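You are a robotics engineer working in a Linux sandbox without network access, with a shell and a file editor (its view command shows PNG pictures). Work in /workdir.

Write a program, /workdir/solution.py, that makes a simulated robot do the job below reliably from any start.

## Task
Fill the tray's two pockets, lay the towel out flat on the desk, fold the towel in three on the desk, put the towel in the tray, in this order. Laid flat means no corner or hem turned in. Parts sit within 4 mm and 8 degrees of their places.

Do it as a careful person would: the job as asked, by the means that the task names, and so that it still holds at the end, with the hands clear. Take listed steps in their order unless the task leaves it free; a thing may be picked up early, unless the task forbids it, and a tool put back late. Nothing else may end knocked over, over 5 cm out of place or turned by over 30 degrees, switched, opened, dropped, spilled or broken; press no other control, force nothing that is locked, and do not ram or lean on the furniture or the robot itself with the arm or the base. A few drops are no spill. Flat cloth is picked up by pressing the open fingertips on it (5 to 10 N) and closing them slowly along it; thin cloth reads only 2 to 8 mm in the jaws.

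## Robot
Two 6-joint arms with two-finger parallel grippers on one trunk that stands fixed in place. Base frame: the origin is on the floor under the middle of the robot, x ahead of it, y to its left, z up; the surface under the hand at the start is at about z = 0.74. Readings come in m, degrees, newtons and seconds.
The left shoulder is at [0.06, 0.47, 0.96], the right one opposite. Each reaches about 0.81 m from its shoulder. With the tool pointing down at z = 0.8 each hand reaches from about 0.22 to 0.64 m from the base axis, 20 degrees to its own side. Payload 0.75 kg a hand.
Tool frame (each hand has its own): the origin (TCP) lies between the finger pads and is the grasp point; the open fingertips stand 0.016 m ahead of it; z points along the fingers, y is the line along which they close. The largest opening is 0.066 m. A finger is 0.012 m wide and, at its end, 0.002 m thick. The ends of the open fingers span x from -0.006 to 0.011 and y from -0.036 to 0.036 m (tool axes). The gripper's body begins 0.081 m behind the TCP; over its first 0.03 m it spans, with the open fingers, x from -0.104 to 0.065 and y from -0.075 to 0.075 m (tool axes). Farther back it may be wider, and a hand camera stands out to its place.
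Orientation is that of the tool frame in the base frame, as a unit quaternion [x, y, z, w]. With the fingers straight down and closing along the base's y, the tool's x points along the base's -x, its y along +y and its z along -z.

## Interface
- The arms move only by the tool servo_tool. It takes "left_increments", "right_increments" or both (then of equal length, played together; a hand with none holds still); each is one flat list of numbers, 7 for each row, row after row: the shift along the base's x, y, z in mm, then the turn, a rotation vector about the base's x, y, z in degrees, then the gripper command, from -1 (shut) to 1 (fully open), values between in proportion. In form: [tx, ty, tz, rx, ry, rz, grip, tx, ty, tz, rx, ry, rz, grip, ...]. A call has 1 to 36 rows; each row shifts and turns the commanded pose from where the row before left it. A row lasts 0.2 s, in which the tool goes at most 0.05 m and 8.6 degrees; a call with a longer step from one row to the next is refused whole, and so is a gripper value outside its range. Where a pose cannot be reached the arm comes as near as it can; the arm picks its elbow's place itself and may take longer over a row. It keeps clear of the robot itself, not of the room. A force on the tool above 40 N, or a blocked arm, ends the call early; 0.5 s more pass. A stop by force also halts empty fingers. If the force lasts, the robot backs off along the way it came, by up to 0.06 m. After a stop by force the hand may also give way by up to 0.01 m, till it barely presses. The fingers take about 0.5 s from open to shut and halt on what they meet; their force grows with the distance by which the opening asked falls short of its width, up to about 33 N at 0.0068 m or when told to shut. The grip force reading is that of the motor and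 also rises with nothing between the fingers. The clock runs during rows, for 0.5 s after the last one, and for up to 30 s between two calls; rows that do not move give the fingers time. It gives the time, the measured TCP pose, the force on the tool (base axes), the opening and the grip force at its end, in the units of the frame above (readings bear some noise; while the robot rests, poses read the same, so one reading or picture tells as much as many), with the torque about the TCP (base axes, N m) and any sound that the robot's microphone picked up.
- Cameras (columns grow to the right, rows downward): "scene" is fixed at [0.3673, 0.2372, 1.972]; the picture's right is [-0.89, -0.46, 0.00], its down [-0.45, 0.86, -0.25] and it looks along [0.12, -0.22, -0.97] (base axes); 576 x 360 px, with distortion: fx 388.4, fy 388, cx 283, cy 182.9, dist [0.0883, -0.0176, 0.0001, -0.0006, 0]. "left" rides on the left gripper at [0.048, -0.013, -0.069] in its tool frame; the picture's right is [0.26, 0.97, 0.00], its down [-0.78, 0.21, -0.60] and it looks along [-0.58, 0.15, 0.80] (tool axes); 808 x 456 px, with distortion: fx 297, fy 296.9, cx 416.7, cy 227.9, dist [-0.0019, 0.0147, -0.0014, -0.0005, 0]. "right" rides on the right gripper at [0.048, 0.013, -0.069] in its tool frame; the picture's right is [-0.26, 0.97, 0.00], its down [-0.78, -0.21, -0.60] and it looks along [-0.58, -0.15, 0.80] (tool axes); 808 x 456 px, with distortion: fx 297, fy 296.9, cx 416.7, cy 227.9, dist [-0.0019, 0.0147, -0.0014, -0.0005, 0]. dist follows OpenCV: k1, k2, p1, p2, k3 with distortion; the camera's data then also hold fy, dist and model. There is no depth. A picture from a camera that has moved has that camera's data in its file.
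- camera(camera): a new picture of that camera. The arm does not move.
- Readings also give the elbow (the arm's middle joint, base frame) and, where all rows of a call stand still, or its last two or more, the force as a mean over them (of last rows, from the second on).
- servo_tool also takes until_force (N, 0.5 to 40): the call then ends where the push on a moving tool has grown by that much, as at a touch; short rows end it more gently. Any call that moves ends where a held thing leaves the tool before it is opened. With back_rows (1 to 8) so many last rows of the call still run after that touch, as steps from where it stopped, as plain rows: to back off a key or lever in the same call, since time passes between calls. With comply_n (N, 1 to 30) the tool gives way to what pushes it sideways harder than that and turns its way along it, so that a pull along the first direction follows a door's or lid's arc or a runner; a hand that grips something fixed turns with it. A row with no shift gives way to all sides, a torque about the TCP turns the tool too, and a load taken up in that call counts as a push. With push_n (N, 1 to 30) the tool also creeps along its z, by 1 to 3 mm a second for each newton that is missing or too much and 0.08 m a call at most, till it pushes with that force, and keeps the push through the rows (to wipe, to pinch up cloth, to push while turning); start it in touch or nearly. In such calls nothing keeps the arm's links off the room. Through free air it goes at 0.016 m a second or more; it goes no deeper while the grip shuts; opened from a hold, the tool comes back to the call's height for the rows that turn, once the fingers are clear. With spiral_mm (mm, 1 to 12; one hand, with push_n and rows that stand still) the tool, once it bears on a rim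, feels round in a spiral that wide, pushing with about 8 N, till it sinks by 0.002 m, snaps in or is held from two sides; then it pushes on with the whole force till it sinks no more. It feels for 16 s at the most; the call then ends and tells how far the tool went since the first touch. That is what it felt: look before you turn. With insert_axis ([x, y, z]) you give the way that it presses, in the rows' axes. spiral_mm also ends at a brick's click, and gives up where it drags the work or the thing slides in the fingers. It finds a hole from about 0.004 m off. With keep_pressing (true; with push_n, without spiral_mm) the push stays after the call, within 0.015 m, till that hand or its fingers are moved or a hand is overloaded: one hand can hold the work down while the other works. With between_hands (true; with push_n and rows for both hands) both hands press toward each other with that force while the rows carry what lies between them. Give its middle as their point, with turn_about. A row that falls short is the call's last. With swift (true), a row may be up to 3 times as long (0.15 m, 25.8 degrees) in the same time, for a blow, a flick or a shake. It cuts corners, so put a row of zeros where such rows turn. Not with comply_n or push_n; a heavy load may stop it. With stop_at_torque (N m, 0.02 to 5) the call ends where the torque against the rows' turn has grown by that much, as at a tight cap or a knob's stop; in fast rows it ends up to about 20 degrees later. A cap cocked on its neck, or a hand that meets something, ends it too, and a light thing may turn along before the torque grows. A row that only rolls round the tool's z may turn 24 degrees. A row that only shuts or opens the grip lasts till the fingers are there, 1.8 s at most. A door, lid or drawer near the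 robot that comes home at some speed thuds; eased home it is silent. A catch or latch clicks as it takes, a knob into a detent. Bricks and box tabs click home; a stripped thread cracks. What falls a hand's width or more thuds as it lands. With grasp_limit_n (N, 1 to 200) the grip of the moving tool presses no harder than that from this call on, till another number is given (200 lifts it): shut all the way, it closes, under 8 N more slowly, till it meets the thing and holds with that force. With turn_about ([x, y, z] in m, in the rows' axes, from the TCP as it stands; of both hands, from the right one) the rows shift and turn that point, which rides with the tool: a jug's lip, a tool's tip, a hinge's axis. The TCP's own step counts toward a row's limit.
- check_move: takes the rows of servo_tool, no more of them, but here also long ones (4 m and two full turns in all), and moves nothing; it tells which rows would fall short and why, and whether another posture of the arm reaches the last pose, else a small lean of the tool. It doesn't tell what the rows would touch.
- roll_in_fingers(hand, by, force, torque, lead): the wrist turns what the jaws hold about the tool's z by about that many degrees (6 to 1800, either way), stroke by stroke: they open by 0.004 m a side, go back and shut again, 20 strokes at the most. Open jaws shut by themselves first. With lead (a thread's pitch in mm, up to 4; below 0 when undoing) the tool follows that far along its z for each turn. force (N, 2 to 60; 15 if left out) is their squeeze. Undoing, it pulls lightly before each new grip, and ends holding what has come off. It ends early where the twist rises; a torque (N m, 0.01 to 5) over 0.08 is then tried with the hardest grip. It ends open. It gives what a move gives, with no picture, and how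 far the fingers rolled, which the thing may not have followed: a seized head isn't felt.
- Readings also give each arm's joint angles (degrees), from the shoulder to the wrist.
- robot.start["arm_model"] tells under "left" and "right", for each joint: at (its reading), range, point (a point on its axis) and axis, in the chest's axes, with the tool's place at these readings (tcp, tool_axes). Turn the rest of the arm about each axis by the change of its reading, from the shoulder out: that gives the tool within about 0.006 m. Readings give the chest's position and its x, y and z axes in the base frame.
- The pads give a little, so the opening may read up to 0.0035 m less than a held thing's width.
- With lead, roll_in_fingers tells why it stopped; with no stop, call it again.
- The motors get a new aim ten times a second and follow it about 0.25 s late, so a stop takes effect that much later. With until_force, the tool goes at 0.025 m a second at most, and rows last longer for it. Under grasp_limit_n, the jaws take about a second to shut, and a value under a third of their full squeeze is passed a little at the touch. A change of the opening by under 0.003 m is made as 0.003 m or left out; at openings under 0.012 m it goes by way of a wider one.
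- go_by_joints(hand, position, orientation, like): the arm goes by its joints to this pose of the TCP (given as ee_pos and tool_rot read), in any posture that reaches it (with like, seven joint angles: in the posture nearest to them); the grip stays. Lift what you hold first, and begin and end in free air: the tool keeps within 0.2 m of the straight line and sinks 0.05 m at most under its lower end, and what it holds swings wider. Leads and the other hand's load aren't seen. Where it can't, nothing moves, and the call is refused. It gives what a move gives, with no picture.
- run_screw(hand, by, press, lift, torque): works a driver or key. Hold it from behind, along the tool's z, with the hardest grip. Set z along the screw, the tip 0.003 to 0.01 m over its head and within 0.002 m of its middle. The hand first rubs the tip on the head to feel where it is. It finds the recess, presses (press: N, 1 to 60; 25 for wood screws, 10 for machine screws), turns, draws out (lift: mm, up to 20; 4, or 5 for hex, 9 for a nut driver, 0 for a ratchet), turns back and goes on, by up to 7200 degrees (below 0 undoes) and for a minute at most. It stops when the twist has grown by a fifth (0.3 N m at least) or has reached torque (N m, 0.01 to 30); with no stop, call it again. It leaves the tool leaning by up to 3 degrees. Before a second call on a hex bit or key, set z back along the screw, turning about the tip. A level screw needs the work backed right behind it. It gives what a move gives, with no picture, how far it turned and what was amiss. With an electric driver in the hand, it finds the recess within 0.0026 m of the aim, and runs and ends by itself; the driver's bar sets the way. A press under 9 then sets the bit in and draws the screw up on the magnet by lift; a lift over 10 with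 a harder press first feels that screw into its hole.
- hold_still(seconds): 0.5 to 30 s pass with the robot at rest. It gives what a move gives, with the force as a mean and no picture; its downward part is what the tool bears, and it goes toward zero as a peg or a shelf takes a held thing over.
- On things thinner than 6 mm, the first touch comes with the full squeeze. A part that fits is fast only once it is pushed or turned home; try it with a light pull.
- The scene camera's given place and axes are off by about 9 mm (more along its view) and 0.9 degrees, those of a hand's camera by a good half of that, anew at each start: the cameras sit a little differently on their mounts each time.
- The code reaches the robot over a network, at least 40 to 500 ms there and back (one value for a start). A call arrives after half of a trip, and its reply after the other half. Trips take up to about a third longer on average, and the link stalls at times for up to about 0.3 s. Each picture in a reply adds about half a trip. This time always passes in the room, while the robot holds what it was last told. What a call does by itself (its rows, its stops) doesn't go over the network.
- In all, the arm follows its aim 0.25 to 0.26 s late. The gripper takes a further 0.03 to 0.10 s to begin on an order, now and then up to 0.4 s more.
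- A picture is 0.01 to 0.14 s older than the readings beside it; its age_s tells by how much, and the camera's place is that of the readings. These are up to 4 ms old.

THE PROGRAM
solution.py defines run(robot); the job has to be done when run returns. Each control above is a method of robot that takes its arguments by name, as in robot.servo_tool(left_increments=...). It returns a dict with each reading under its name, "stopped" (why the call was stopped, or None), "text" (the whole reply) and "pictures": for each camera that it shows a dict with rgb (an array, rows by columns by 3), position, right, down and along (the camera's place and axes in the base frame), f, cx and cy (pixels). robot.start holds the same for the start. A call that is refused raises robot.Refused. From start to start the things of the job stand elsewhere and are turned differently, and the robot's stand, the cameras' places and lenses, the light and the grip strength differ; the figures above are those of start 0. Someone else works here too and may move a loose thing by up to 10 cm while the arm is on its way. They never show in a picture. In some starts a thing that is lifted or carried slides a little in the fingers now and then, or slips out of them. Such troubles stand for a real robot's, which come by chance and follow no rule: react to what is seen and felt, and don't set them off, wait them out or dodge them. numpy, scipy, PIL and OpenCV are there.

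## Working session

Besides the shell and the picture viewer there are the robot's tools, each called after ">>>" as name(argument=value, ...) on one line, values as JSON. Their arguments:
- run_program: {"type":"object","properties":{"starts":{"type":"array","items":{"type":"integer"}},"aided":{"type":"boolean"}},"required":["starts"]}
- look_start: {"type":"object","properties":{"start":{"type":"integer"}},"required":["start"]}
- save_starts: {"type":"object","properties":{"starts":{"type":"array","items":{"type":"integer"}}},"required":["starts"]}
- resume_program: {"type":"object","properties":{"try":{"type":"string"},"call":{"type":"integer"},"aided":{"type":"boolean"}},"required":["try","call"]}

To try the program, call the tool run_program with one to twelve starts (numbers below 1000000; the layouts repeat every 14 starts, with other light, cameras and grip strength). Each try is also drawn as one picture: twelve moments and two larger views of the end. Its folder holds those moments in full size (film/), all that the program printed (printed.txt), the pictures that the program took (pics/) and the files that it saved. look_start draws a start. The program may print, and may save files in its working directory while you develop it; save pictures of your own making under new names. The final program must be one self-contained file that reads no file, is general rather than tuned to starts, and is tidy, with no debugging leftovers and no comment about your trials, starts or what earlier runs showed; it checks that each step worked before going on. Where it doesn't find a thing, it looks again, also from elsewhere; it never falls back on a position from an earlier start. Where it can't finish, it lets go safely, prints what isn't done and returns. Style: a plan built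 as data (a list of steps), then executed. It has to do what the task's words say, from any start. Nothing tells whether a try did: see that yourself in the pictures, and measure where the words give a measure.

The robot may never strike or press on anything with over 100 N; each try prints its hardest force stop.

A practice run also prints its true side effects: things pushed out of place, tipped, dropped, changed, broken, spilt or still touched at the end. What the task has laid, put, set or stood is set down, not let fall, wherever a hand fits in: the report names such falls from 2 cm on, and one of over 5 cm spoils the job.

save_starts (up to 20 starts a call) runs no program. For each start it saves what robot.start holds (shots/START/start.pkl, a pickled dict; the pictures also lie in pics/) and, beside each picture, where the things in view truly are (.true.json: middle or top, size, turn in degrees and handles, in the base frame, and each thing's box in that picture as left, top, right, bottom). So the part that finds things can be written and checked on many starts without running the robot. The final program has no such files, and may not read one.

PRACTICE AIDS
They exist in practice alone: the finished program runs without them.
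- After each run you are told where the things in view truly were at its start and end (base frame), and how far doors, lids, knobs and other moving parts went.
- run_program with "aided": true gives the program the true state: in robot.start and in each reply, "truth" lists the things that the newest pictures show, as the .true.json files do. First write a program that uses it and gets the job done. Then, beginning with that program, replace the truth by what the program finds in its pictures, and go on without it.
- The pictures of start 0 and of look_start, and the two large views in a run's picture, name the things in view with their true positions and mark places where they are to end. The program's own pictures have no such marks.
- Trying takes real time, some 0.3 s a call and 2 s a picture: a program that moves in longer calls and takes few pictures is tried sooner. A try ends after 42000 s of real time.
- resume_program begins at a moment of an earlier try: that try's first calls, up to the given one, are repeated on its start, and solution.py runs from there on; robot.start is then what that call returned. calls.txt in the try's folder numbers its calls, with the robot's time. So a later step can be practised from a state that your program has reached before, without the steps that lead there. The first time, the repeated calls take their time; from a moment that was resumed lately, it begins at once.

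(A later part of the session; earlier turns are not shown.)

View /workdir/dev/v.png

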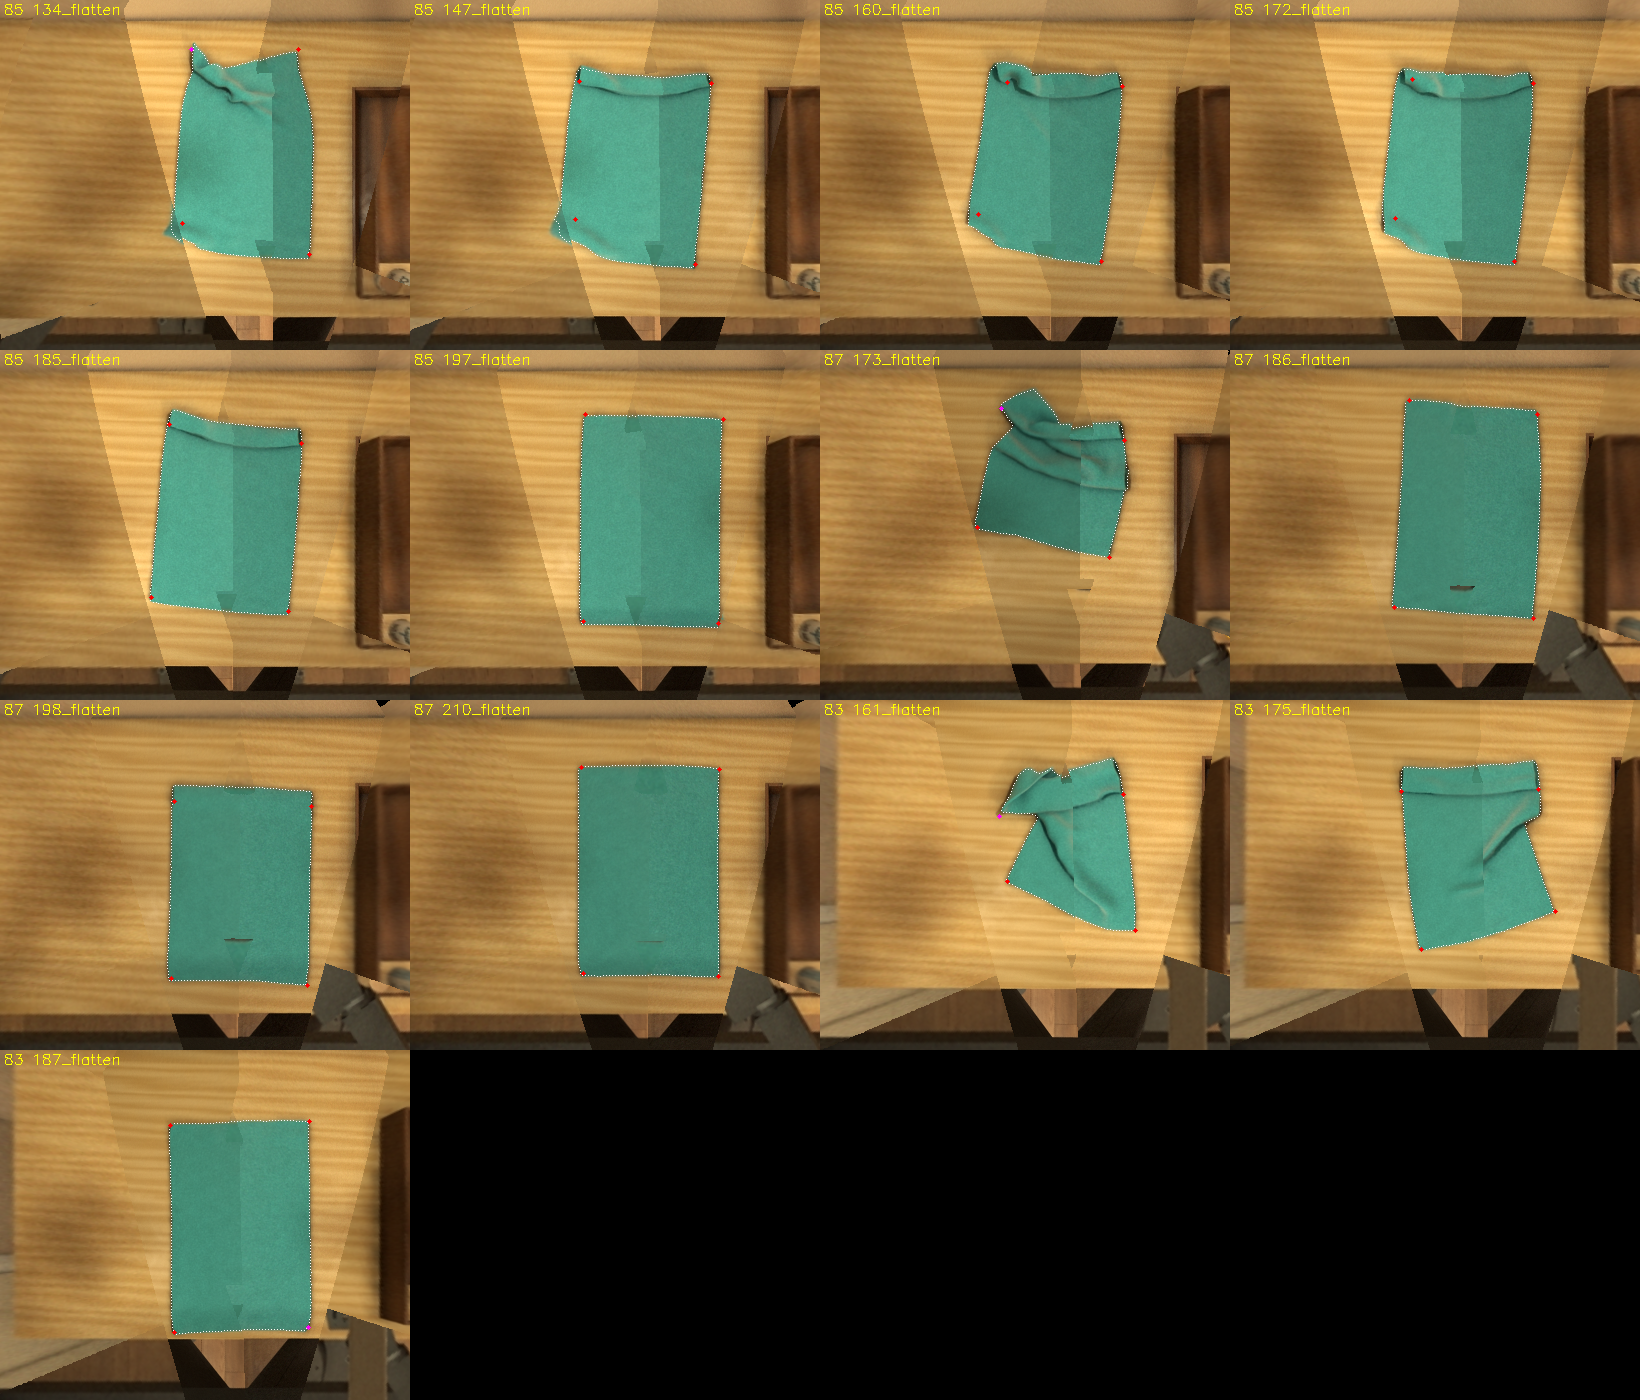

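```bash
cd /workdir && wc -l dev/src/*.py && cat dev/src/g_towel.py
```

```text
  192 dev/src/a_geometry.py
  349 dev/src/b_model.py
  204 dev/src/c_parts_sight.py
   98 dev/src/c_towel_sight.py
  268 dev/src/d_rig.py
  315 dev/src/e_parts.py
  534 dev/src/g_towel.py
   72 dev/src/z_plan.py
 2032 total


# ---------------------------------------------------------------- pinching cloth

FINGERTIP = vec(0.005, 0, 0.0155)
FACING = {hand: -90 * SIDE[hand] for hand in HANDS}
DEEPEST_Z, HELD_LOW_Z = DESK_Z - 0.0035, DESK_Z + 0.029
TIP_DEPTH, HEM_DEPTH, HEM_MARGIN = 0.025, 0.035, 0.019
NEAREST_HEM = 0.258
LEAST_CLOTH = 0.0025
FIRM_PRESS = 13.0
ARM_GIVE = 0.0019  # metres for each newton, with the hand a metre from the shoulder


@dataclass
class Pinch:
    """The open jaws press down in a pose and shut while the hand slides, so that one finger can stay in place."""
    pose: np.ndarray
    opening: float
    slide: np.ndarray
    skew: float


def pinch_at(arm, point, yaw, leeway, z=DESK_Z + 0.0005, least=0, opening=OPEN, slide=(0.0, 0.0), roll=0.0):
    """The pinch that shuts on a point with the least lean and the least skew from a yaw; None if out of reach."""
    bearing = bearing_of(arm.hand, point)
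    choices = [(abs(skew) / 2 + abs(lean), skew, lean) for skew in range(-leeway, leeway + 1, 5) for lean in range(-32, 33, 2)
               if abs(wrap(yaw - skew - bearing)) < 158 and (lean >= least or not least)]
    for _, skew, lean in sorted(choices):
        taken = bearing + wrap(yaw - skew - bearing)
        pose = leaning((*(point - slide), z), taken, lean, roll * np.sign(np.dot(slide, toward(taken + 90))))
        pose[:3] -= axes_of(pose) @ FINGERTIP
        if arm.reaches(moved(pose, z=0.002), opening) and arm.reaches(moved(pose, *slide, 0.04), 0):
            return Pinch(pose, opening, vec(*slide), skew)
    return None


def tip_pinch(arm, corner, deeper=0.0):
    """Gathers a tip from both sides, with the cloth running ahead of the hand; a narrow tip farther in."""
    depth = TIP_DEPTH + deeper + 0.02 * (corner.angle < 45)
    return pinch_at(arm, corner.point + depth * corner.inward, heading(corner.inward), 45)


def hem_pinch(arm, corner, partner, deeper):
    """Gathers the hem that runs from a corner to its partner: the inner finger stays, the outer one sweeps it in."""
    along = corner.side_toward(partner)
    inward = across(along) * np.sign(across(along) @ corner.inward)
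    point = corner.point + HEM_MARGIN * along + (HEM_DEPTH + deeper) * inward
    least = 12 if norm(partner - corner.point) > 0.24 else 22
    pinches = (pinch_at(arm, point, heading(along), 30, least=least, opening=0.05, slide=0.024 * inward, roll=roll)
               for roll in (5, 1))
    return next(filter(None, pinches), None)


def too_near(outline):
    """By how much the near hem lies too close to the robot for a pinch of the usual depth."""
    return max(NEAREST_HEM - min(corner.point[0] for corner in outline.box()[NEAR].values()), 0.0)


def end_pinches(rig, end):
    """A choice of pinches for both hands, at the two corners of an end that is about as wide as the towel."""
    def choose(outline, deeper):
        corners = outline.box()[end]
        if not 0.19 < norm(corners['left'].point - corners['right'].point) < TOWEL_WIDTH + 0.03:
            return dict.fromkeys(HANDS)
        deeper = too_near(outline) * (end == NEAR)
        return {hand: hem_pinch(arm, corners[hand], corners[OTHER[hand]].point, deeper) for hand, arm in rig.arms.items()}
    return choose


def overview(rig, z=DESK_Z + CLOTH / 2):
    """Looks down on the towel from both sides, and again from elsewhere until its whole rim has been seen."""
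    places = [rig.towel.centre] if rig.towel.found else []
    for place in places + [vec(0.45, 0.0), vec(0.5, 0.3), vec(0.3, 0.0), vec(0.45, -0.3)]:
        x, y = np.clip(place, (0.3, -0.3), (0.45, 0.3))
        rig.travel({hand: arm.reaching(leaning((x, SIDE[hand] * max(SIDE[hand] * y + 0.2, 0.08), 1.05), FACING[hand], 8))
                    for hand, arm in rig.arms.items()}, OPEN)
        rig.towel = Outline(rig.model, [rig.look(name) for name in (*HANDS, 'scene')], z)
        if rig.towel.found and rig.towel.guesswork < 0.012:
            break
    if not rig.towel.found:
        raise Trouble('the towel is not to be seen')
    return rig.towel


def release(rig, sweeps):
    """Opens the jaws a little and sweeps the gathered cloth out flat, each hand in its own direction."""
    ways = {}
    for hand, direction in sweeps.items():
        pose = rig.arms[hand].pose
        ways[hand] = [Leg(jaw=0.03, rows=2), Leg(moved(pose, *(0.03 * direction), 0.003), rows=3),
                      Leg(moved(pose, *(0.04 * direction), 0.06), rows=2)]
    rig.go(ways)


def press(rig, pinches):
    """Sets the open fingertips on the cloth, and lowers them further until they press firmly."""
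    rig.bear({hand: [Leg(moved(pinch.pose, z=0.045), pinch.opening), Leg(moved(pinch.pose, z=0.014), rows=2),
                     Leg(pinch.pose, rows=3), Leg()] for hand, pinch in pinches.items()})
    if any(norm(rig.arms[hand].tool[0][:2] - pinch.pose[:2]) > 0.02 for hand, pinch in pinches.items()):
        raise Trouble('a hand does not get to the towel')
    for _ in range(5):
        depths = {}
        for hand in pinches:
            pose, force = rig.arms[hand].pose, rig.arms[hand].force[2]
            wanted = (FIRM_PRESS - force) * ARM_GIVE * norm(pose[:2] - SHOULDER[hand][:2]) ** 2
            depths[hand] = min(wanted, pose[2] + axes_of(pose)[2] @ FINGERTIP - DEEPEST_Z)
        if max(depths.values()) < 0.001:
            break
        rig.bear({hand: Leg(moved(rig.arms[hand].pose, z=-depth), rows=2) for hand, depth in depths.items() if depth > 0})


def shut_on_cloth(rig, pinches):
    """Shuts the pressed jaws slowly and lifts them a little; unless all hold a fold, puts it down again."""
    shut = {hand: moved(rig.arms[hand].pose, *pinch.slide) for hand, pinch in pinches.items()}
    rig.skews.update({hand: pinch.skew for hand, pinch in pinches.items()})
    try:
        rig.go({hand: [Leg(pose, 0.0, rows=7), Leg(rows=2), Leg(moved(pose, z=0.045), rows=3)] for hand, pose in shut.items()})
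        if all(rig.arms[hand].width > LEAST_CLOTH for hand in pinches):
            return True
    except Halt:
        pass
    rig.go({hand: Leg(moved(pose, z=0.016), rows=2) for hand, pose in shut.items()})
    release(rig, {hand: -unit(pinch.slide) for hand, pinch in pinches.items()})
    return False


def grasp(rig, choose, look, outline=None):
    """Takes the cloth by the pinches that choose finds on an outline, once a close look has borne them out."""
    deeper = 0.0
    for _ in range(4):
        outline = outline or look(rig)
        first = choose(outline, deeper) if outline.found else {None: None}
        if None in first.values():
            raise Trouble('the towel offers no hold where one is needed')
        rig.travel({hand: rig.arms[hand].reaching(moved(pinch.pose, *(-0.035 * toward(pinch.pose[3])), 0.082))
                    for hand, pinch in first.items()}, OPEN)
        closer = Outline(rig.model, outline.views + [rig.look(hand) for hand in first], outline.z)
        pinches, outline = choose(closer, deeper) if closer.found else {None: None}, None
        if None in pinches.values() or any(norm(pinches[hand].pose[:2] - first[hand].pose[:2]) > 0.03 for hand in first):
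            continue
        press(rig, pinches)
        if shut_on_cloth(rig, pinches):
            rig.towel, rig.let_go_at = closer, None
            return pinches
        deeper += 0.01
    raise Trouble('the fingers get no hold of the towel')


def draw(rig, lines, step=0.045, rest=0):
    """Draws held cloth along one line of poses for each hand, then rests for some rows."""
    ways = {hand: [rig.arms[hand].pose] for hand in lines}
    for goals in zip(*lines.values()):
        goals = {hand: rig.arms[hand].reaching(goal) for hand, goal in zip(lines, goals)}
        count = int(np.ceil(max(norm(goals[hand][:3] - way[-1][:3]) for hand, way in ways.items()) / step + 1e-6))
        for hand, way in ways.items():
            way += [rig.arms[hand].reaching(pose) for pose in np.linspace(way[-1], goals[hand], count + 1)[1:]]
    rig.go({hand: way[1:] + [Leg(rows=rest)] * bool(rest) for hand, way in ways.items()}, step=step + 0.001)


def facing(hand, point, tilt=(0.0, 0.0)):
    """The pose of a hand that faces the other one; it leans in, so that their bodies keep apart."""
    return leaning(point, FACING[hand], 15) + vec(0, 0, 0, 0, *tilt)


def abreast(way, span):
    """The lines of both hands for a way of the point between them, given by x, z and the fingers' tilt toward x."""
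    return {hand: [facing(hand, (x, SIDE[hand] * span / 2, z), (tilt, 0)) for x, z, tilt in way] for hand in HANDS}


def span_of(rig):
    return norm(rig.arms['left'].tool[0] - rig.arms['right'].tool[0])


# ---------------------------------------------------------------- opening the towel

TRAIL_ENDS = {'left': vec(0.68, 0.24), 'right': vec(0.45, 0.1)}
# Along the trail: the share of its way, and how much of the hanging towel has come down on the desk by then.
TRAIL = ((0.0, -0.02), (0.52, 0.08), (0.86, 0.255), (1.0, 0.5))
CORNER_HANG, FULL_HANG = 0.43, 0.475
SLACK_DIAGONAL, SLACK_WIDTH = 0.385, 0.225
WATCHING = {'left': leaning((0.33, 0.14, 1.05), -90, 25), 'right': leaning((0.34, -0.42, 0.9), 95, 50)}
SHEET = Grid((0.04, -0.17), (0.54, 0.17), 0.002)


def hanging_x(rig):
    """How near to the robot the towel can hang and still be over the desk."""
    return max(rig.model.desk[0, 0] + 0.03, 0.25)


def trail_line(rig, hand):
    return vec(hanging_x(rig) + 0.02, -0.11), TRAIL_ENDS[hand]


def holding(rig, hand, point, course):
    """The pose in which the held cloth runs from the fingers along a course, as far as the wrist can turn."""
    bearing = bearing_of(hand, point)
    return leaning(point, bearing + np.clip(wrap(course - bearing) - rig.skews[hand], -150, 150))


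def silhouette(rig, hand):
    """What hangs from a hand, as the other one's camera sees it: rows run downward and columns along x."""
    view = rig.look(OTHER[hand])
    points = rig.arms[hand].tool[0] + vec(0, 0.015, 0) + SHEET.xy @ np.array([(0, 0, -1.0), (1.0, 0, 0)])
    return largest_patch(sample(towel_evidence(view) * (1 - view.hidden), view.camera.project(points)) > 0.5)


def hoist(rig, hand):
    """Lifts the towel until it hangs free from one hand."""
    top, end = trail_line(rig, hand)
    start = rig.arms[hand].pose
    rise = [(*(start[:2] + share * (top - start[:2])), max(z, start[2])) for share, z in ((0.3, 1.1), (0.7, 1.28), (1.0, 1.28))]
    draw(rig, {hand: [holding(rig, hand, point, heading(top - end)) for point in rise]}, rest=4)


def trail(rig, hand, stages):
    """Lands the hanging towel on a slant, back upward, so that its lowest corner is dragged out behind."""
    top, end = trail_line(rig, hand)
    landing = [(*(top + share * (end - top)), DESK_Z + max(rig.hang - landed, 0.05)) for share, landed in stages]
    draw(rig, {hand: [holding(rig, hand, point, heading(top - end)) for point in landing]})


def drop(rig, hands):
    """Lets go of cloth that is held just above the desk."""
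    rig.go({hand: [Leg(jaw=0.045, rows=2), moved(rig.arms[hand].pose, *(-0.002 * rig.arms[hand].pose[4:]), 0.07)] for hand in hands})


def put_down(rig, hand):
    pose = rig.arms[hand].pose
    draw(rig, {hand: [moved(pose, z=min(DESK_Z + 0.05 - pose[2], 0))]})
    drop(rig, [hand])
    rig.let_go_at = pose[:2]


def lay_aside(rig, hand):
    rig.park([OTHER[hand]])
    hoist(rig, hand)
    trail(rig, hand, TRAIL)
    put_down(rig, hand)


def take_body(rig, hand, outline, aim):
    """Takes the towel well within its rim, as near to a point as the hand gets."""
    depth = ndimage.distance_transform_edt(outline.mask) * MAP.cell
    core = MAP.xy[depth >= min(0.03, depth.max())]
    core = core[np.argsort(norm(core - aim) + (norm(core - SHOULDER[hand][:2]) > 0.64) + (core[:, 0] < NEAREST_HEM))]
    for number, point in enumerate(core[:1200:400]):
        pinch = pinch_at(rig.arms[hand], point, bearing_of(hand, point) + 30 * number, 45, DESK_Z + 0.02, opening=0.05)
        if pinch is not None:
            rig.travel({hand: rig.arms[hand].reaching(moved(pinch.pose, z=0.13))}, OPEN)
            press(rig, {hand: pinch})
            if shut_on_cloth(rig, {hand: pinch}):
                return
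    raise Trouble('the fingers get no hold of the towel')


def fetch(rig, outline):
    """The right hand brings the towel from its own side of the desk to the middle."""
    rig.park(['left'])
    take_body(rig, 'right', outline, outline.centre)
    pose = rig.arms['right'].pose
    draw(rig, {'right': [moved(pose, z=1.2 - pose[2])]})
    rig.hang = TOWEL_WIDTH
    lay_aside(rig, 'right')
    rig.let_go_at = None


def take_corner(rig):
    """The left hand takes the tip that stands out most; only from a true corner does the towel hang at full length.

    A towel that hangs shorter is trailed, which drags a true corner out for the next try. Now and
    then the hand takes the towel just anywhere, which shakes out folds that keep the corners hidden.
    """
    def choose(outline, deeper):
        corner = outline.corner(outline.rim @ (tip - origin))
        pinches = (tip_pinch(rig.arms['left'], corner, deeper + more) for more in (0, 0.012, 0.024))
        return {'left': next(filter(None, pinches), None)}

    def look(rig):
        overview(rig)
        rig.travel({'right': WATCHING['right']}, OPEN)
        return rig.towel

    rig.searches['corner'] += 1
    outline = look(rig)
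    if rig.model.over_tray(outline.centre) or outline.centre[1] < -0.15:
        fetch(rig, outline)
        outline = look(rig)
    origin = outline.centre if rig.let_go_at is None else rig.let_go_at
    tip = outline.rim[np.argmax(norm(outline.rim - origin))]
    if rig.searches['corner'] % 4 == 0:
        take_body(rig, 'left', outline, rig.model.random.choice(outline.rim))
    elif choose(outline, 0.0)['left'] is None:
        take_body(rig, 'left', outline, tip)
    else:
        grasp(rig, choose, look, outline)
    hoist(rig, 'left')
    rig.hang = min(SHEET.xs[silhouette(rig, 'left').any(1)].max(initial=TOWEL_WIDTH), FULL_HANG)
    if rig.hang < CORNER_HANG:
        raise Trouble('the towel hangs too short for that')
    rig.searches['corner'] = 0


def peek(hand, point):
    """A way to look at one spot with a free hand while the other holds the towel."""
    def look(rig):
        back = point - 0.06 * toward(bearing_of(hand, point))
        rig.travel({hand: rig.arms[hand].reaching(outward(hand, (*back, 0.98), -8))}, OPEN)
        return Outline(rig.model, [rig.look(hand), rig.look('scene')])
    return look


def take_tail(rig):
    """The right hand takes the corner that trails farthest behind the left one."""
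    def choose(outline, deeper):
        return {'right': tip_pinch(rig.arms['right'], outline.corner(outline.rim @ behind), deeper)}

    top, end = trail_line(rig, 'left')
    behind = unit(top - end)
    trail(rig, 'left', TRAIL[:-1])
    grasp(rig, choose, peek('right', top - 0.16 * behind))


def take_neighbour(rig):
    """Lays the slack diagonal down; the right hand then changes to the corner next to the left one's."""
    x, span = hanging_x(rig) + 0.02, min(span_of(rig) + 0.04, SLACK_DIAGONAL)

    def lines(*way):
        return {hand: [holding(rig, hand, (x + ahead, SIDE[hand] * span / 2 - 0.055, z), FACING[hand]) for ahead, z in way]
                for hand in HANDS}

    lifts = {'left': 0.15, 'right': 0.27}
    draw(rig, {hand: [moved(rig.arms[hand].pose, z=lifts[hand]), *line] for hand, line in lines((0, 1.15)).items()}, rest=5)
    draw(rig, lines((0, 1.02), (0.07, 0.96), (0.21, 0.84), (0.35, 0.815)))
    held = rig.arms['left'].pose
    rig.go({'left': rig.arms['left'].reaching(vec(*held[:4], 0, -25))})
    drop(rig, ['right'])

    def choose(outline, deeper):
        corner = outline.corner(outline.rim @ toward(155))
        fits = corner.point[0] < held[0] - 0.08 and norm(corner.point - held[:2]) < 0.3 and 50 < corner.angle < 130
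        return {'right': tip_pinch(rig.arms['right'], corner, deeper + 0.005) if fits else None}

    grasp(rig, choose, peek('right', vec(x + 0.13, 0.04)))


def stretch(rig):
    """Draws the hands apart until the hem between them is nearly straight, or until it holds them back."""
    for _ in range(7):
        asked = rig.arms['left'].pose[1] - rig.arms['right'].pose[1]
        if asked > SLACK_WIDTH - 0.002 or asked - span_of(rig) > 0.011:
            break
        more = min(0.014, SLACK_WIDTH - asked) / 2
        rig.go({hand: Leg(moved(arm.pose, y=SIDE[hand] * more), rows=2) for hand, arm in rig.arms.items()}, touching=True)
    return min(asked, span_of(rig))


def lay_away(rig, span):
    """Hangs the towel by the held hem and lays it down from near to far, so that its free corners come to lie near."""
    x = hanging_x(rig)
    lines = abreast([(0.38, 1.19, 5), (x, 1.19, 0)], span)
    draw(rig, {hand: [moved(rig.arms[hand].pose, z=0.15), *line] for hand, line in lines.items()}, rest=4)
    span = stretch(rig)
    draw(rig, abreast([(x + 0.02, 1.16, 0), (x + 0.14, 1.1, 5), (x + 0.25, 0.98, 5), (x + 0.35, 0.86, 10), (0.66, 0.79, 10)], span))
    drop(rig, HANDS)


def lay_toward(rig, span, x):
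    """Hangs the towel by the held hem, lays it down from far to near until the hands are at x, and sweeps the hem out."""
    draw(rig, abreast([(rig.arms['left'].pose[0], 0.95, 0), (0.55, 1.16, 0), (0.697, 1.14, 0)], span), rest=4)
    draw(rig, abreast([(0.645, 1.11, 0), (x + 0.205, 1.0, 0), (x + 0.065, 0.84, -10), (x, HELD_LOW_Z + 0.001, -20)], span))
    release(rig, {hand: vec(-1, 0.25 * SIDE[hand]) for hand in HANDS})


def spread(rig):
    lay_away(rig, min(span_of(rig), SLACK_WIDTH))


def lies_ready(rig, outline):
    """Whether the towel lies flat on the desk, square before the robot and within reach."""
    left, right = (corner.point for corner in outline.box()[NEAR].values())
    x, y = (left + right) / 2
    return (outline.is_flat and too_near(outline) < 0.016 and np.all(rig.model.on_desk([left, right], -0.006))
            and x < 0.35 and abs(y) < 0.04 and abs(left[0] - right[0]) < 0.03)


def flatten(rig):
    """Takes the near corners and lays the towel down afresh, end for end unless they are clean, until it lies ready."""
    for number in range(9):
        outline = overview(rig)
        if lies_ready(rig, outline):
            return
        if outline.area < 0.5 * TOWEL_LENGTH * TOWEL_WIDTH or number == 8:
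            break
        grasp(rig, end_pinches(rig, NEAR), overview, outline)
        left, right = rig.towel.box()[NEAR].values()
        lengths, widths, _ = rig.towel.measures()
        if left.is_clean and right.is_clean and widths[1] > TOWEL_WIDTH - 0.016 and max(lengths) > 0.315 and number % 4 != 3:
            lay_toward(rig, span_of(rig) - 0.002, max(rig.model.desk[0, 0] + 0.07, 0.325) + too_near(rig.towel))
        else:
            lay_away(rig, span_of(rig) - 0.002)
    raise Trouble('the towel does not lie flat')


# ---------------------------------------------------------------- folding the towel

HALF_FOLDED = 0.292
FOLDED = HALF_FOLDED / 2 + 0.004
STACK_Z = DESK_Z + 2 * CLOTH
FOLD_TILT = -10


def fold_over(rig, landings, direction, depth, reach, layers, angles):
    """Swings a hem that is held at a given depth along an arc of a given reach, and lays its corners on their landings."""
    lines = {}
    for hand, landing in landings.items():
        end = landing - depth * direction + HEM_MARGIN * unit(landings[OTHER[hand]] - landing)
        lines[hand] = [facing(hand, (*(end - reach * (1 + toward(angle)[0]) * direction),
                                     HELD_LOW_Z + layers * CLOTH * angle / 180 + 0.8 * reach * toward(angle)[1]),
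                              FOLD_TILT * direction) for angle in angles]
    draw(rig, lines, step=0.03)
    release(rig, dict.fromkeys(HANDS, direction))


def fold_near_third(rig):
    """Lifts the near end, pulls the far end within reach, and lays the near third over the middle."""
    grasp(rig, end_pinches(rig, NEAR), overview, rig.towel)
    span, aim = span_of(rig) - 0.002, max(rig.model.desk[0, 0] + HALF_FOLDED + 0.025, 0.555)
    draw(rig, abreast([(0.29, 0.85, 0), (aim - 0.31, 0.93, 0)], span), step=0.03, rest=2)
    pulled = Outline(rig.model, [rig.look('scene')])
    far = pulled.rim[(pulled.rim[:, 0] > 0.45) & (np.abs(pulled.rim[:, 1]) < 0.1)]
    far_x = np.median(far[:, 0]) if len(far) else 0.0
    if abs(far_x - aim) > 0.04:
        far_x = aim
    flap, depth = TOWEL_LENGTH - HALF_FOLDED, HEM_DEPTH + too_near(rig.towel)
    landings = {hand: vec(far_x - HALF_FOLDED + flap, SIDE[hand] * (span / 2 + HEM_MARGIN)) for hand in HANDS}
    fold_over(rig, landings, vec(1, 0), depth, flap - depth + 0.005, 1, (80, 110, 140, 165, 180))
    if not overview(rig).is_oblong(HALF_FOLDED + vec(-0.018, 0.022), TOWEL_WIDTH + vec(-0.015, 0.02), 0.016):
        raise Trouble('the first fold is askew')


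def fold_far_third(rig):
    """Lays the far third over the other two."""
    grasp(rig, end_pinches(rig, FAR), overview, rig.towel)
    box = rig.towel.box()
    length = np.mean([box[NEAR][hand].point - box[FAR][hand].point for hand in HANDS], 0)
    direction = unit(length)
    landings = {hand: box[FAR][hand].point + ((box[NEAR][hand].point - box[FAR][hand].point) @ direction - 0.006) * direction
                for hand in HANDS}
    fold_over(rig, landings, direction, HEM_DEPTH, norm(length) / 2 - HEM_DEPTH - 0.003, 2, (35, 60, 90, 120, 150, 180))


def is_folded(outline):
    sizes = (FOLDED + vec(-0.027, 0.022), TOWEL_WIDTH + vec(-0.018, 0.025))
    return outline.found and (outline.is_oblong(*sizes, 0.02) or outline.is_oblong(*sizes[::-1], 0.02))


def view_of_stack(rig):
    """Looks down on the folded towel; in the tray, whose walls hide it from the sides, only from right above."""
    if not (rig.towel.found and rig.model.over_tray(rig.towel.centre)):
        overview(rig, STACK_Z)
    if rig.model.over_tray(rig.towel.centre):
        look_into_tray(rig)
    return rig.towel


def check_folds(rig):
    if not is_folded(view_of_stack(rig)):
        raise Trouble('the folds are askew')


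# ---------------------------------------------------------------- stowing the towel

END_DEPTH = 0.047
SHOWING = leaning((0.33, -0.15, 1.09), 0)
# The hand's way into the tray: x in the tray's frame, z, the fingers' tilt, and how much of the towel still hangs.
STOWING_WAY = ((-0.1, 1.09, 0, 1.0), (-0.1, 1.02, 0, 1.0), (-0.05, 0.985, 0, 0.85), (0.035, 0.89, 0, 0.45),
               (0.085, 0.815, 10, 0.1), (0.112, 0.784, 12, 0.0))


def view_of_tray(rig, y=0.0, lean=-10):
    """Looks down into the tray, having found it anew if it is not where it was."""
    for _ in range(2):
        above = leaning((*rig.model.from_tray((0.0, y)), 1.05), rig.model.tray[2] - 90, lean)
        rig.travel({'right': rig.arms['right'].reaching(above)}, OPEN)
        view = rig.look('right')
        if refit_tray(rig, view):
            return view
        survey(rig)
    raise Trouble('the tray is not to be seen')


def look_into_tray(rig):
    rig.towel = Outline(rig.model, [view_of_tray(rig), view_of_tray(rig, 0.04, -20)], TRAY_FLOOR_Z + 3 * CLOTH)


def hanging_offsets(rig):
    """How far along x the middle of the hanging towel's upper and lower end lie from the right hand."""
    rig.travel({'left': WATCHING['left']}, OPEN)
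    towel = silhouette(rig, 'right')
    rows = np.flatnonzero(towel.sum(1) * SHEET.cell > 0.7 * FOLDED)[:-8]
    if not 0.1 < len(rows) * SHEET.cell < TOWEL_WIDTH + 0.02:
        raise Trouble('the towel does not hang folded from the hand')
    middles = towel[rows] @ SHEET.ys / towel[rows].sum(1)
    return np.polyval(np.polyfit(SHEET.xs[rows], middles, 1), (0.0, TOWEL_WIDTH - 0.03))


def stow(rig):
    """Takes the folded towel by one end and lays it into the tray from near to far."""
    def choose(outline, deeper):
        end, inward = outline.short_end()
        return {'right': pinch_at(rig.arms['right'], end + END_DEPTH * inward, heading(inward) - 90, 0, DESK_Z + 0.009,
                                  slide=0.024 * inward, roll=6)}

    model = rig.model
    rig.travel({'left': WATCHING['left']}, OPEN)
    view_of_tray(rig)
    pinch = grasp(rig, choose, view_of_stack, rig.towel)['right']
    start, inward = rig.arms['right'].pose, unit(pinch.slide)
    draw(rig, {'right': [moved(start, *(0.06 * inward), 0.12), moved(start, *(0.08 * inward), 0.29), SHOWING]})
    upper, lower = hanging_offsets(rig)
    line = [vec(*model.from_tray((x, -upper - hanging * (lower - upper))), z, model.tray[2] + 90, *(tilt * toward(model.tray[2])))
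            for x, z, tilt, hanging in STOWING_WAY]
    draw(rig, {'right': line[:1]}, step=0.02, rest=6)
    draw(rig, {'right': line[1:]}, step=0.025)
    release(rig, {'right': 0.7 * toward(model.tray[2])})
    if not lies_in_tray(rig):
        raise Trouble('the towel does not lie neatly within the tray')


def lies_in_tray(rig):
    look_into_tray(rig)
    rim = rig.model.to_tray(rig.towel.rim)
    return is_folded(rig.towel) and rim[:, 0].min() > BLOCK_END - 0.012 and np.all(np.abs(rim) < TRAY_HALF + 0.002)
```

```bash
cd /workdir && cat dev/src/c_towel_sight.py
```

```text
# ---------------------------------------------------------------- seeing the towel

TOWEL_LENGTH, TOWEL_WIDTH, CLOTH = 0.415, 0.277, 0.006
MAP = Grid((0.13, -0.56), (0.9, 0.56), 0.002)
NEAR, FAR = -1, 1


@dataclass
class Corner:
    """A tip of the outline, the two sides that run from it, and how far it falls short of their crossing."""
    point: np.ndarray
    inward: np.ndarray
    sides: np.ndarray
    bluntness: float

    @property
    def angle(self):
        return abs(wrap(heading(self.sides[0]) - heading(self.sides[1])))

    @property
    def is_clean(self):
        return abs(self.angle - 90) < 11 and self.bluntness < 0.0105

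    def side_toward(self, point):
        return self.sides[np.argmax(self.sides @ (point - self.point))]


class Outline:
    """The towel seen from above, from several views of which the nearest counts most."""

    def __init__(self, model, views, z=DESK_Z + CLOTH / 2):
        self.views, self.z = views, z
        points, votes = MAP.points(z), 0.0
        for view in views:
            vote = np.round(sample(towel_evidence(view) * (1 - view.hidden), view.camera.project(points)))
            weight = (view.camera.place[2] - z) / norm(points - view.camera.place) ** 3
            votes = votes + weight * np.where(vote < 0, -3, vote)
        votes[~model.on_desk(MAP.xy, -0.005)] = -1
        seen = ndimage.binary_opening(votes > 0, np.ones((2, 2)))
        unseen, nearest = ndimage.distance_transform_edt(~seen & (votes >= 0), return_indices=True)
        patches = ndimage.label(seen[tuple(nearest)])[0]
        self.mask = ndimage.binary_fill_holes(patches == 1 + np.argmax(np.bincount(patches[seen], minlength=2)[1:]))
        self.area = self.mask.sum() * MAP.cell ** 2
        self.rim = np.zeros((0, 2))
        if np.sum(seen & self.mask) > 250:
            cells = max(cv2.findContours(self.mask.astype(np.uint8), cv2.RETR_EXTERNAL, cv2.CHAIN_APPROX_NONE)[0], key=len)
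            loop = MAP.low + MAP.cell * ndimage.gaussian_filter1d(cells[:, 0, ::-1].astype(float), 1, axis=0, mode='wrap')
            length = np.r_[0, np.cumsum(norm(np.diff(loop, axis=0)))]
            self.rim = np.transpose([np.interp(np.arange(0, length[-1], MAP.cell), length, values) for values in loop.T])
            self.centre = MAP.xy[self.mask].mean(0)
            self.guesswork = MAP.cell * MAP.value(unseen, self.rim).max()

    @property
    def found(self):
        return len(self.rim) > 0

    def corner(self, merit):
        """The corner at that point of the rim which has the highest merit."""
        rim = np.roll(self.rim, -np.argmax(merit), axis=0)
        runs = np.array([rim.take(sense * np.arange(12, 44), axis=0, mode='wrap') for sense in (1, -1)])
        sides = unit(runs[:, 16:].mean(1) - runs[:, :16].mean(1))
        normals = sides[:, ::-1] * vec(-1, 1)
        crossing = np.linalg.lstsq(normals, np.sum(normals * runs.mean(1), 1), rcond=None)[0]
        return Corner(rim[0], unit(runs[:, :12].mean((0, 1)) - rim[0]), sides, norm(rim - crossing).min())

    def box(self):
        """The four corners by end (NEAR or FAR) and hand."""
        ahead = toward(wrap(cv2.minAreaRect(self.rim.astype(np.float32))[2], 90))
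        return {end: {hand: self.corner(self.rim @ (end * ahead + SIDE[hand] * across(ahead))) for hand in HANDS}
                for end in (NEAR, FAR)}

    def measures(self):
        """The lengths of both sides and of both ends, and how far the rim strays from the box's four lines."""
        box = self.box()
        loop = np.array([box[end][hand].point for end, hand in ((NEAR, 'left'), (FAR, 'left'), (FAR, 'right'), (NEAR, 'right'))])
        edges = np.roll(loop, -1, axis=0) - loop
        offsets = np.sum((self.rim[:, None] - loop) * unit(edges)[:, ::-1] * vec(-1, 1), -1)
        return norm(edges)[::2], norm(edges)[1::2], np.abs(offsets).min(1).max()

    def short_end(self):
        """The middle of the narrow end that lies more to the right and ahead, and the way inward from there."""
        middle, size, angle = cv2.minAreaRect(self.rim.astype(np.float32))
        along = toward(angle + 90 * (size[1] > size[0]))
        inward = along * np.sign(along @ toward(135))
        return middle - max(size) / 2 * inward, inward

    def is_oblong(self, lengths, widths, strays):
        """Whether it is a straight-sided oblong with measures in the given ranges."""
        length, width, stray = self.measures()
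        return stray < strays and all(low < value < high for values, (low, high) in ((length, lengths), (width, widths))
                                      for value in values)

    @property
    def is_flat(self):
        return (self.is_oblong(TOWEL_LENGTH + vec(-0.015, 0.013), TOWEL_WIDTH + vec(-0.0155, 0.012), 0.0115)
                and all(corner.is_clean for end in self.box().values() for corner in end.values()))
```

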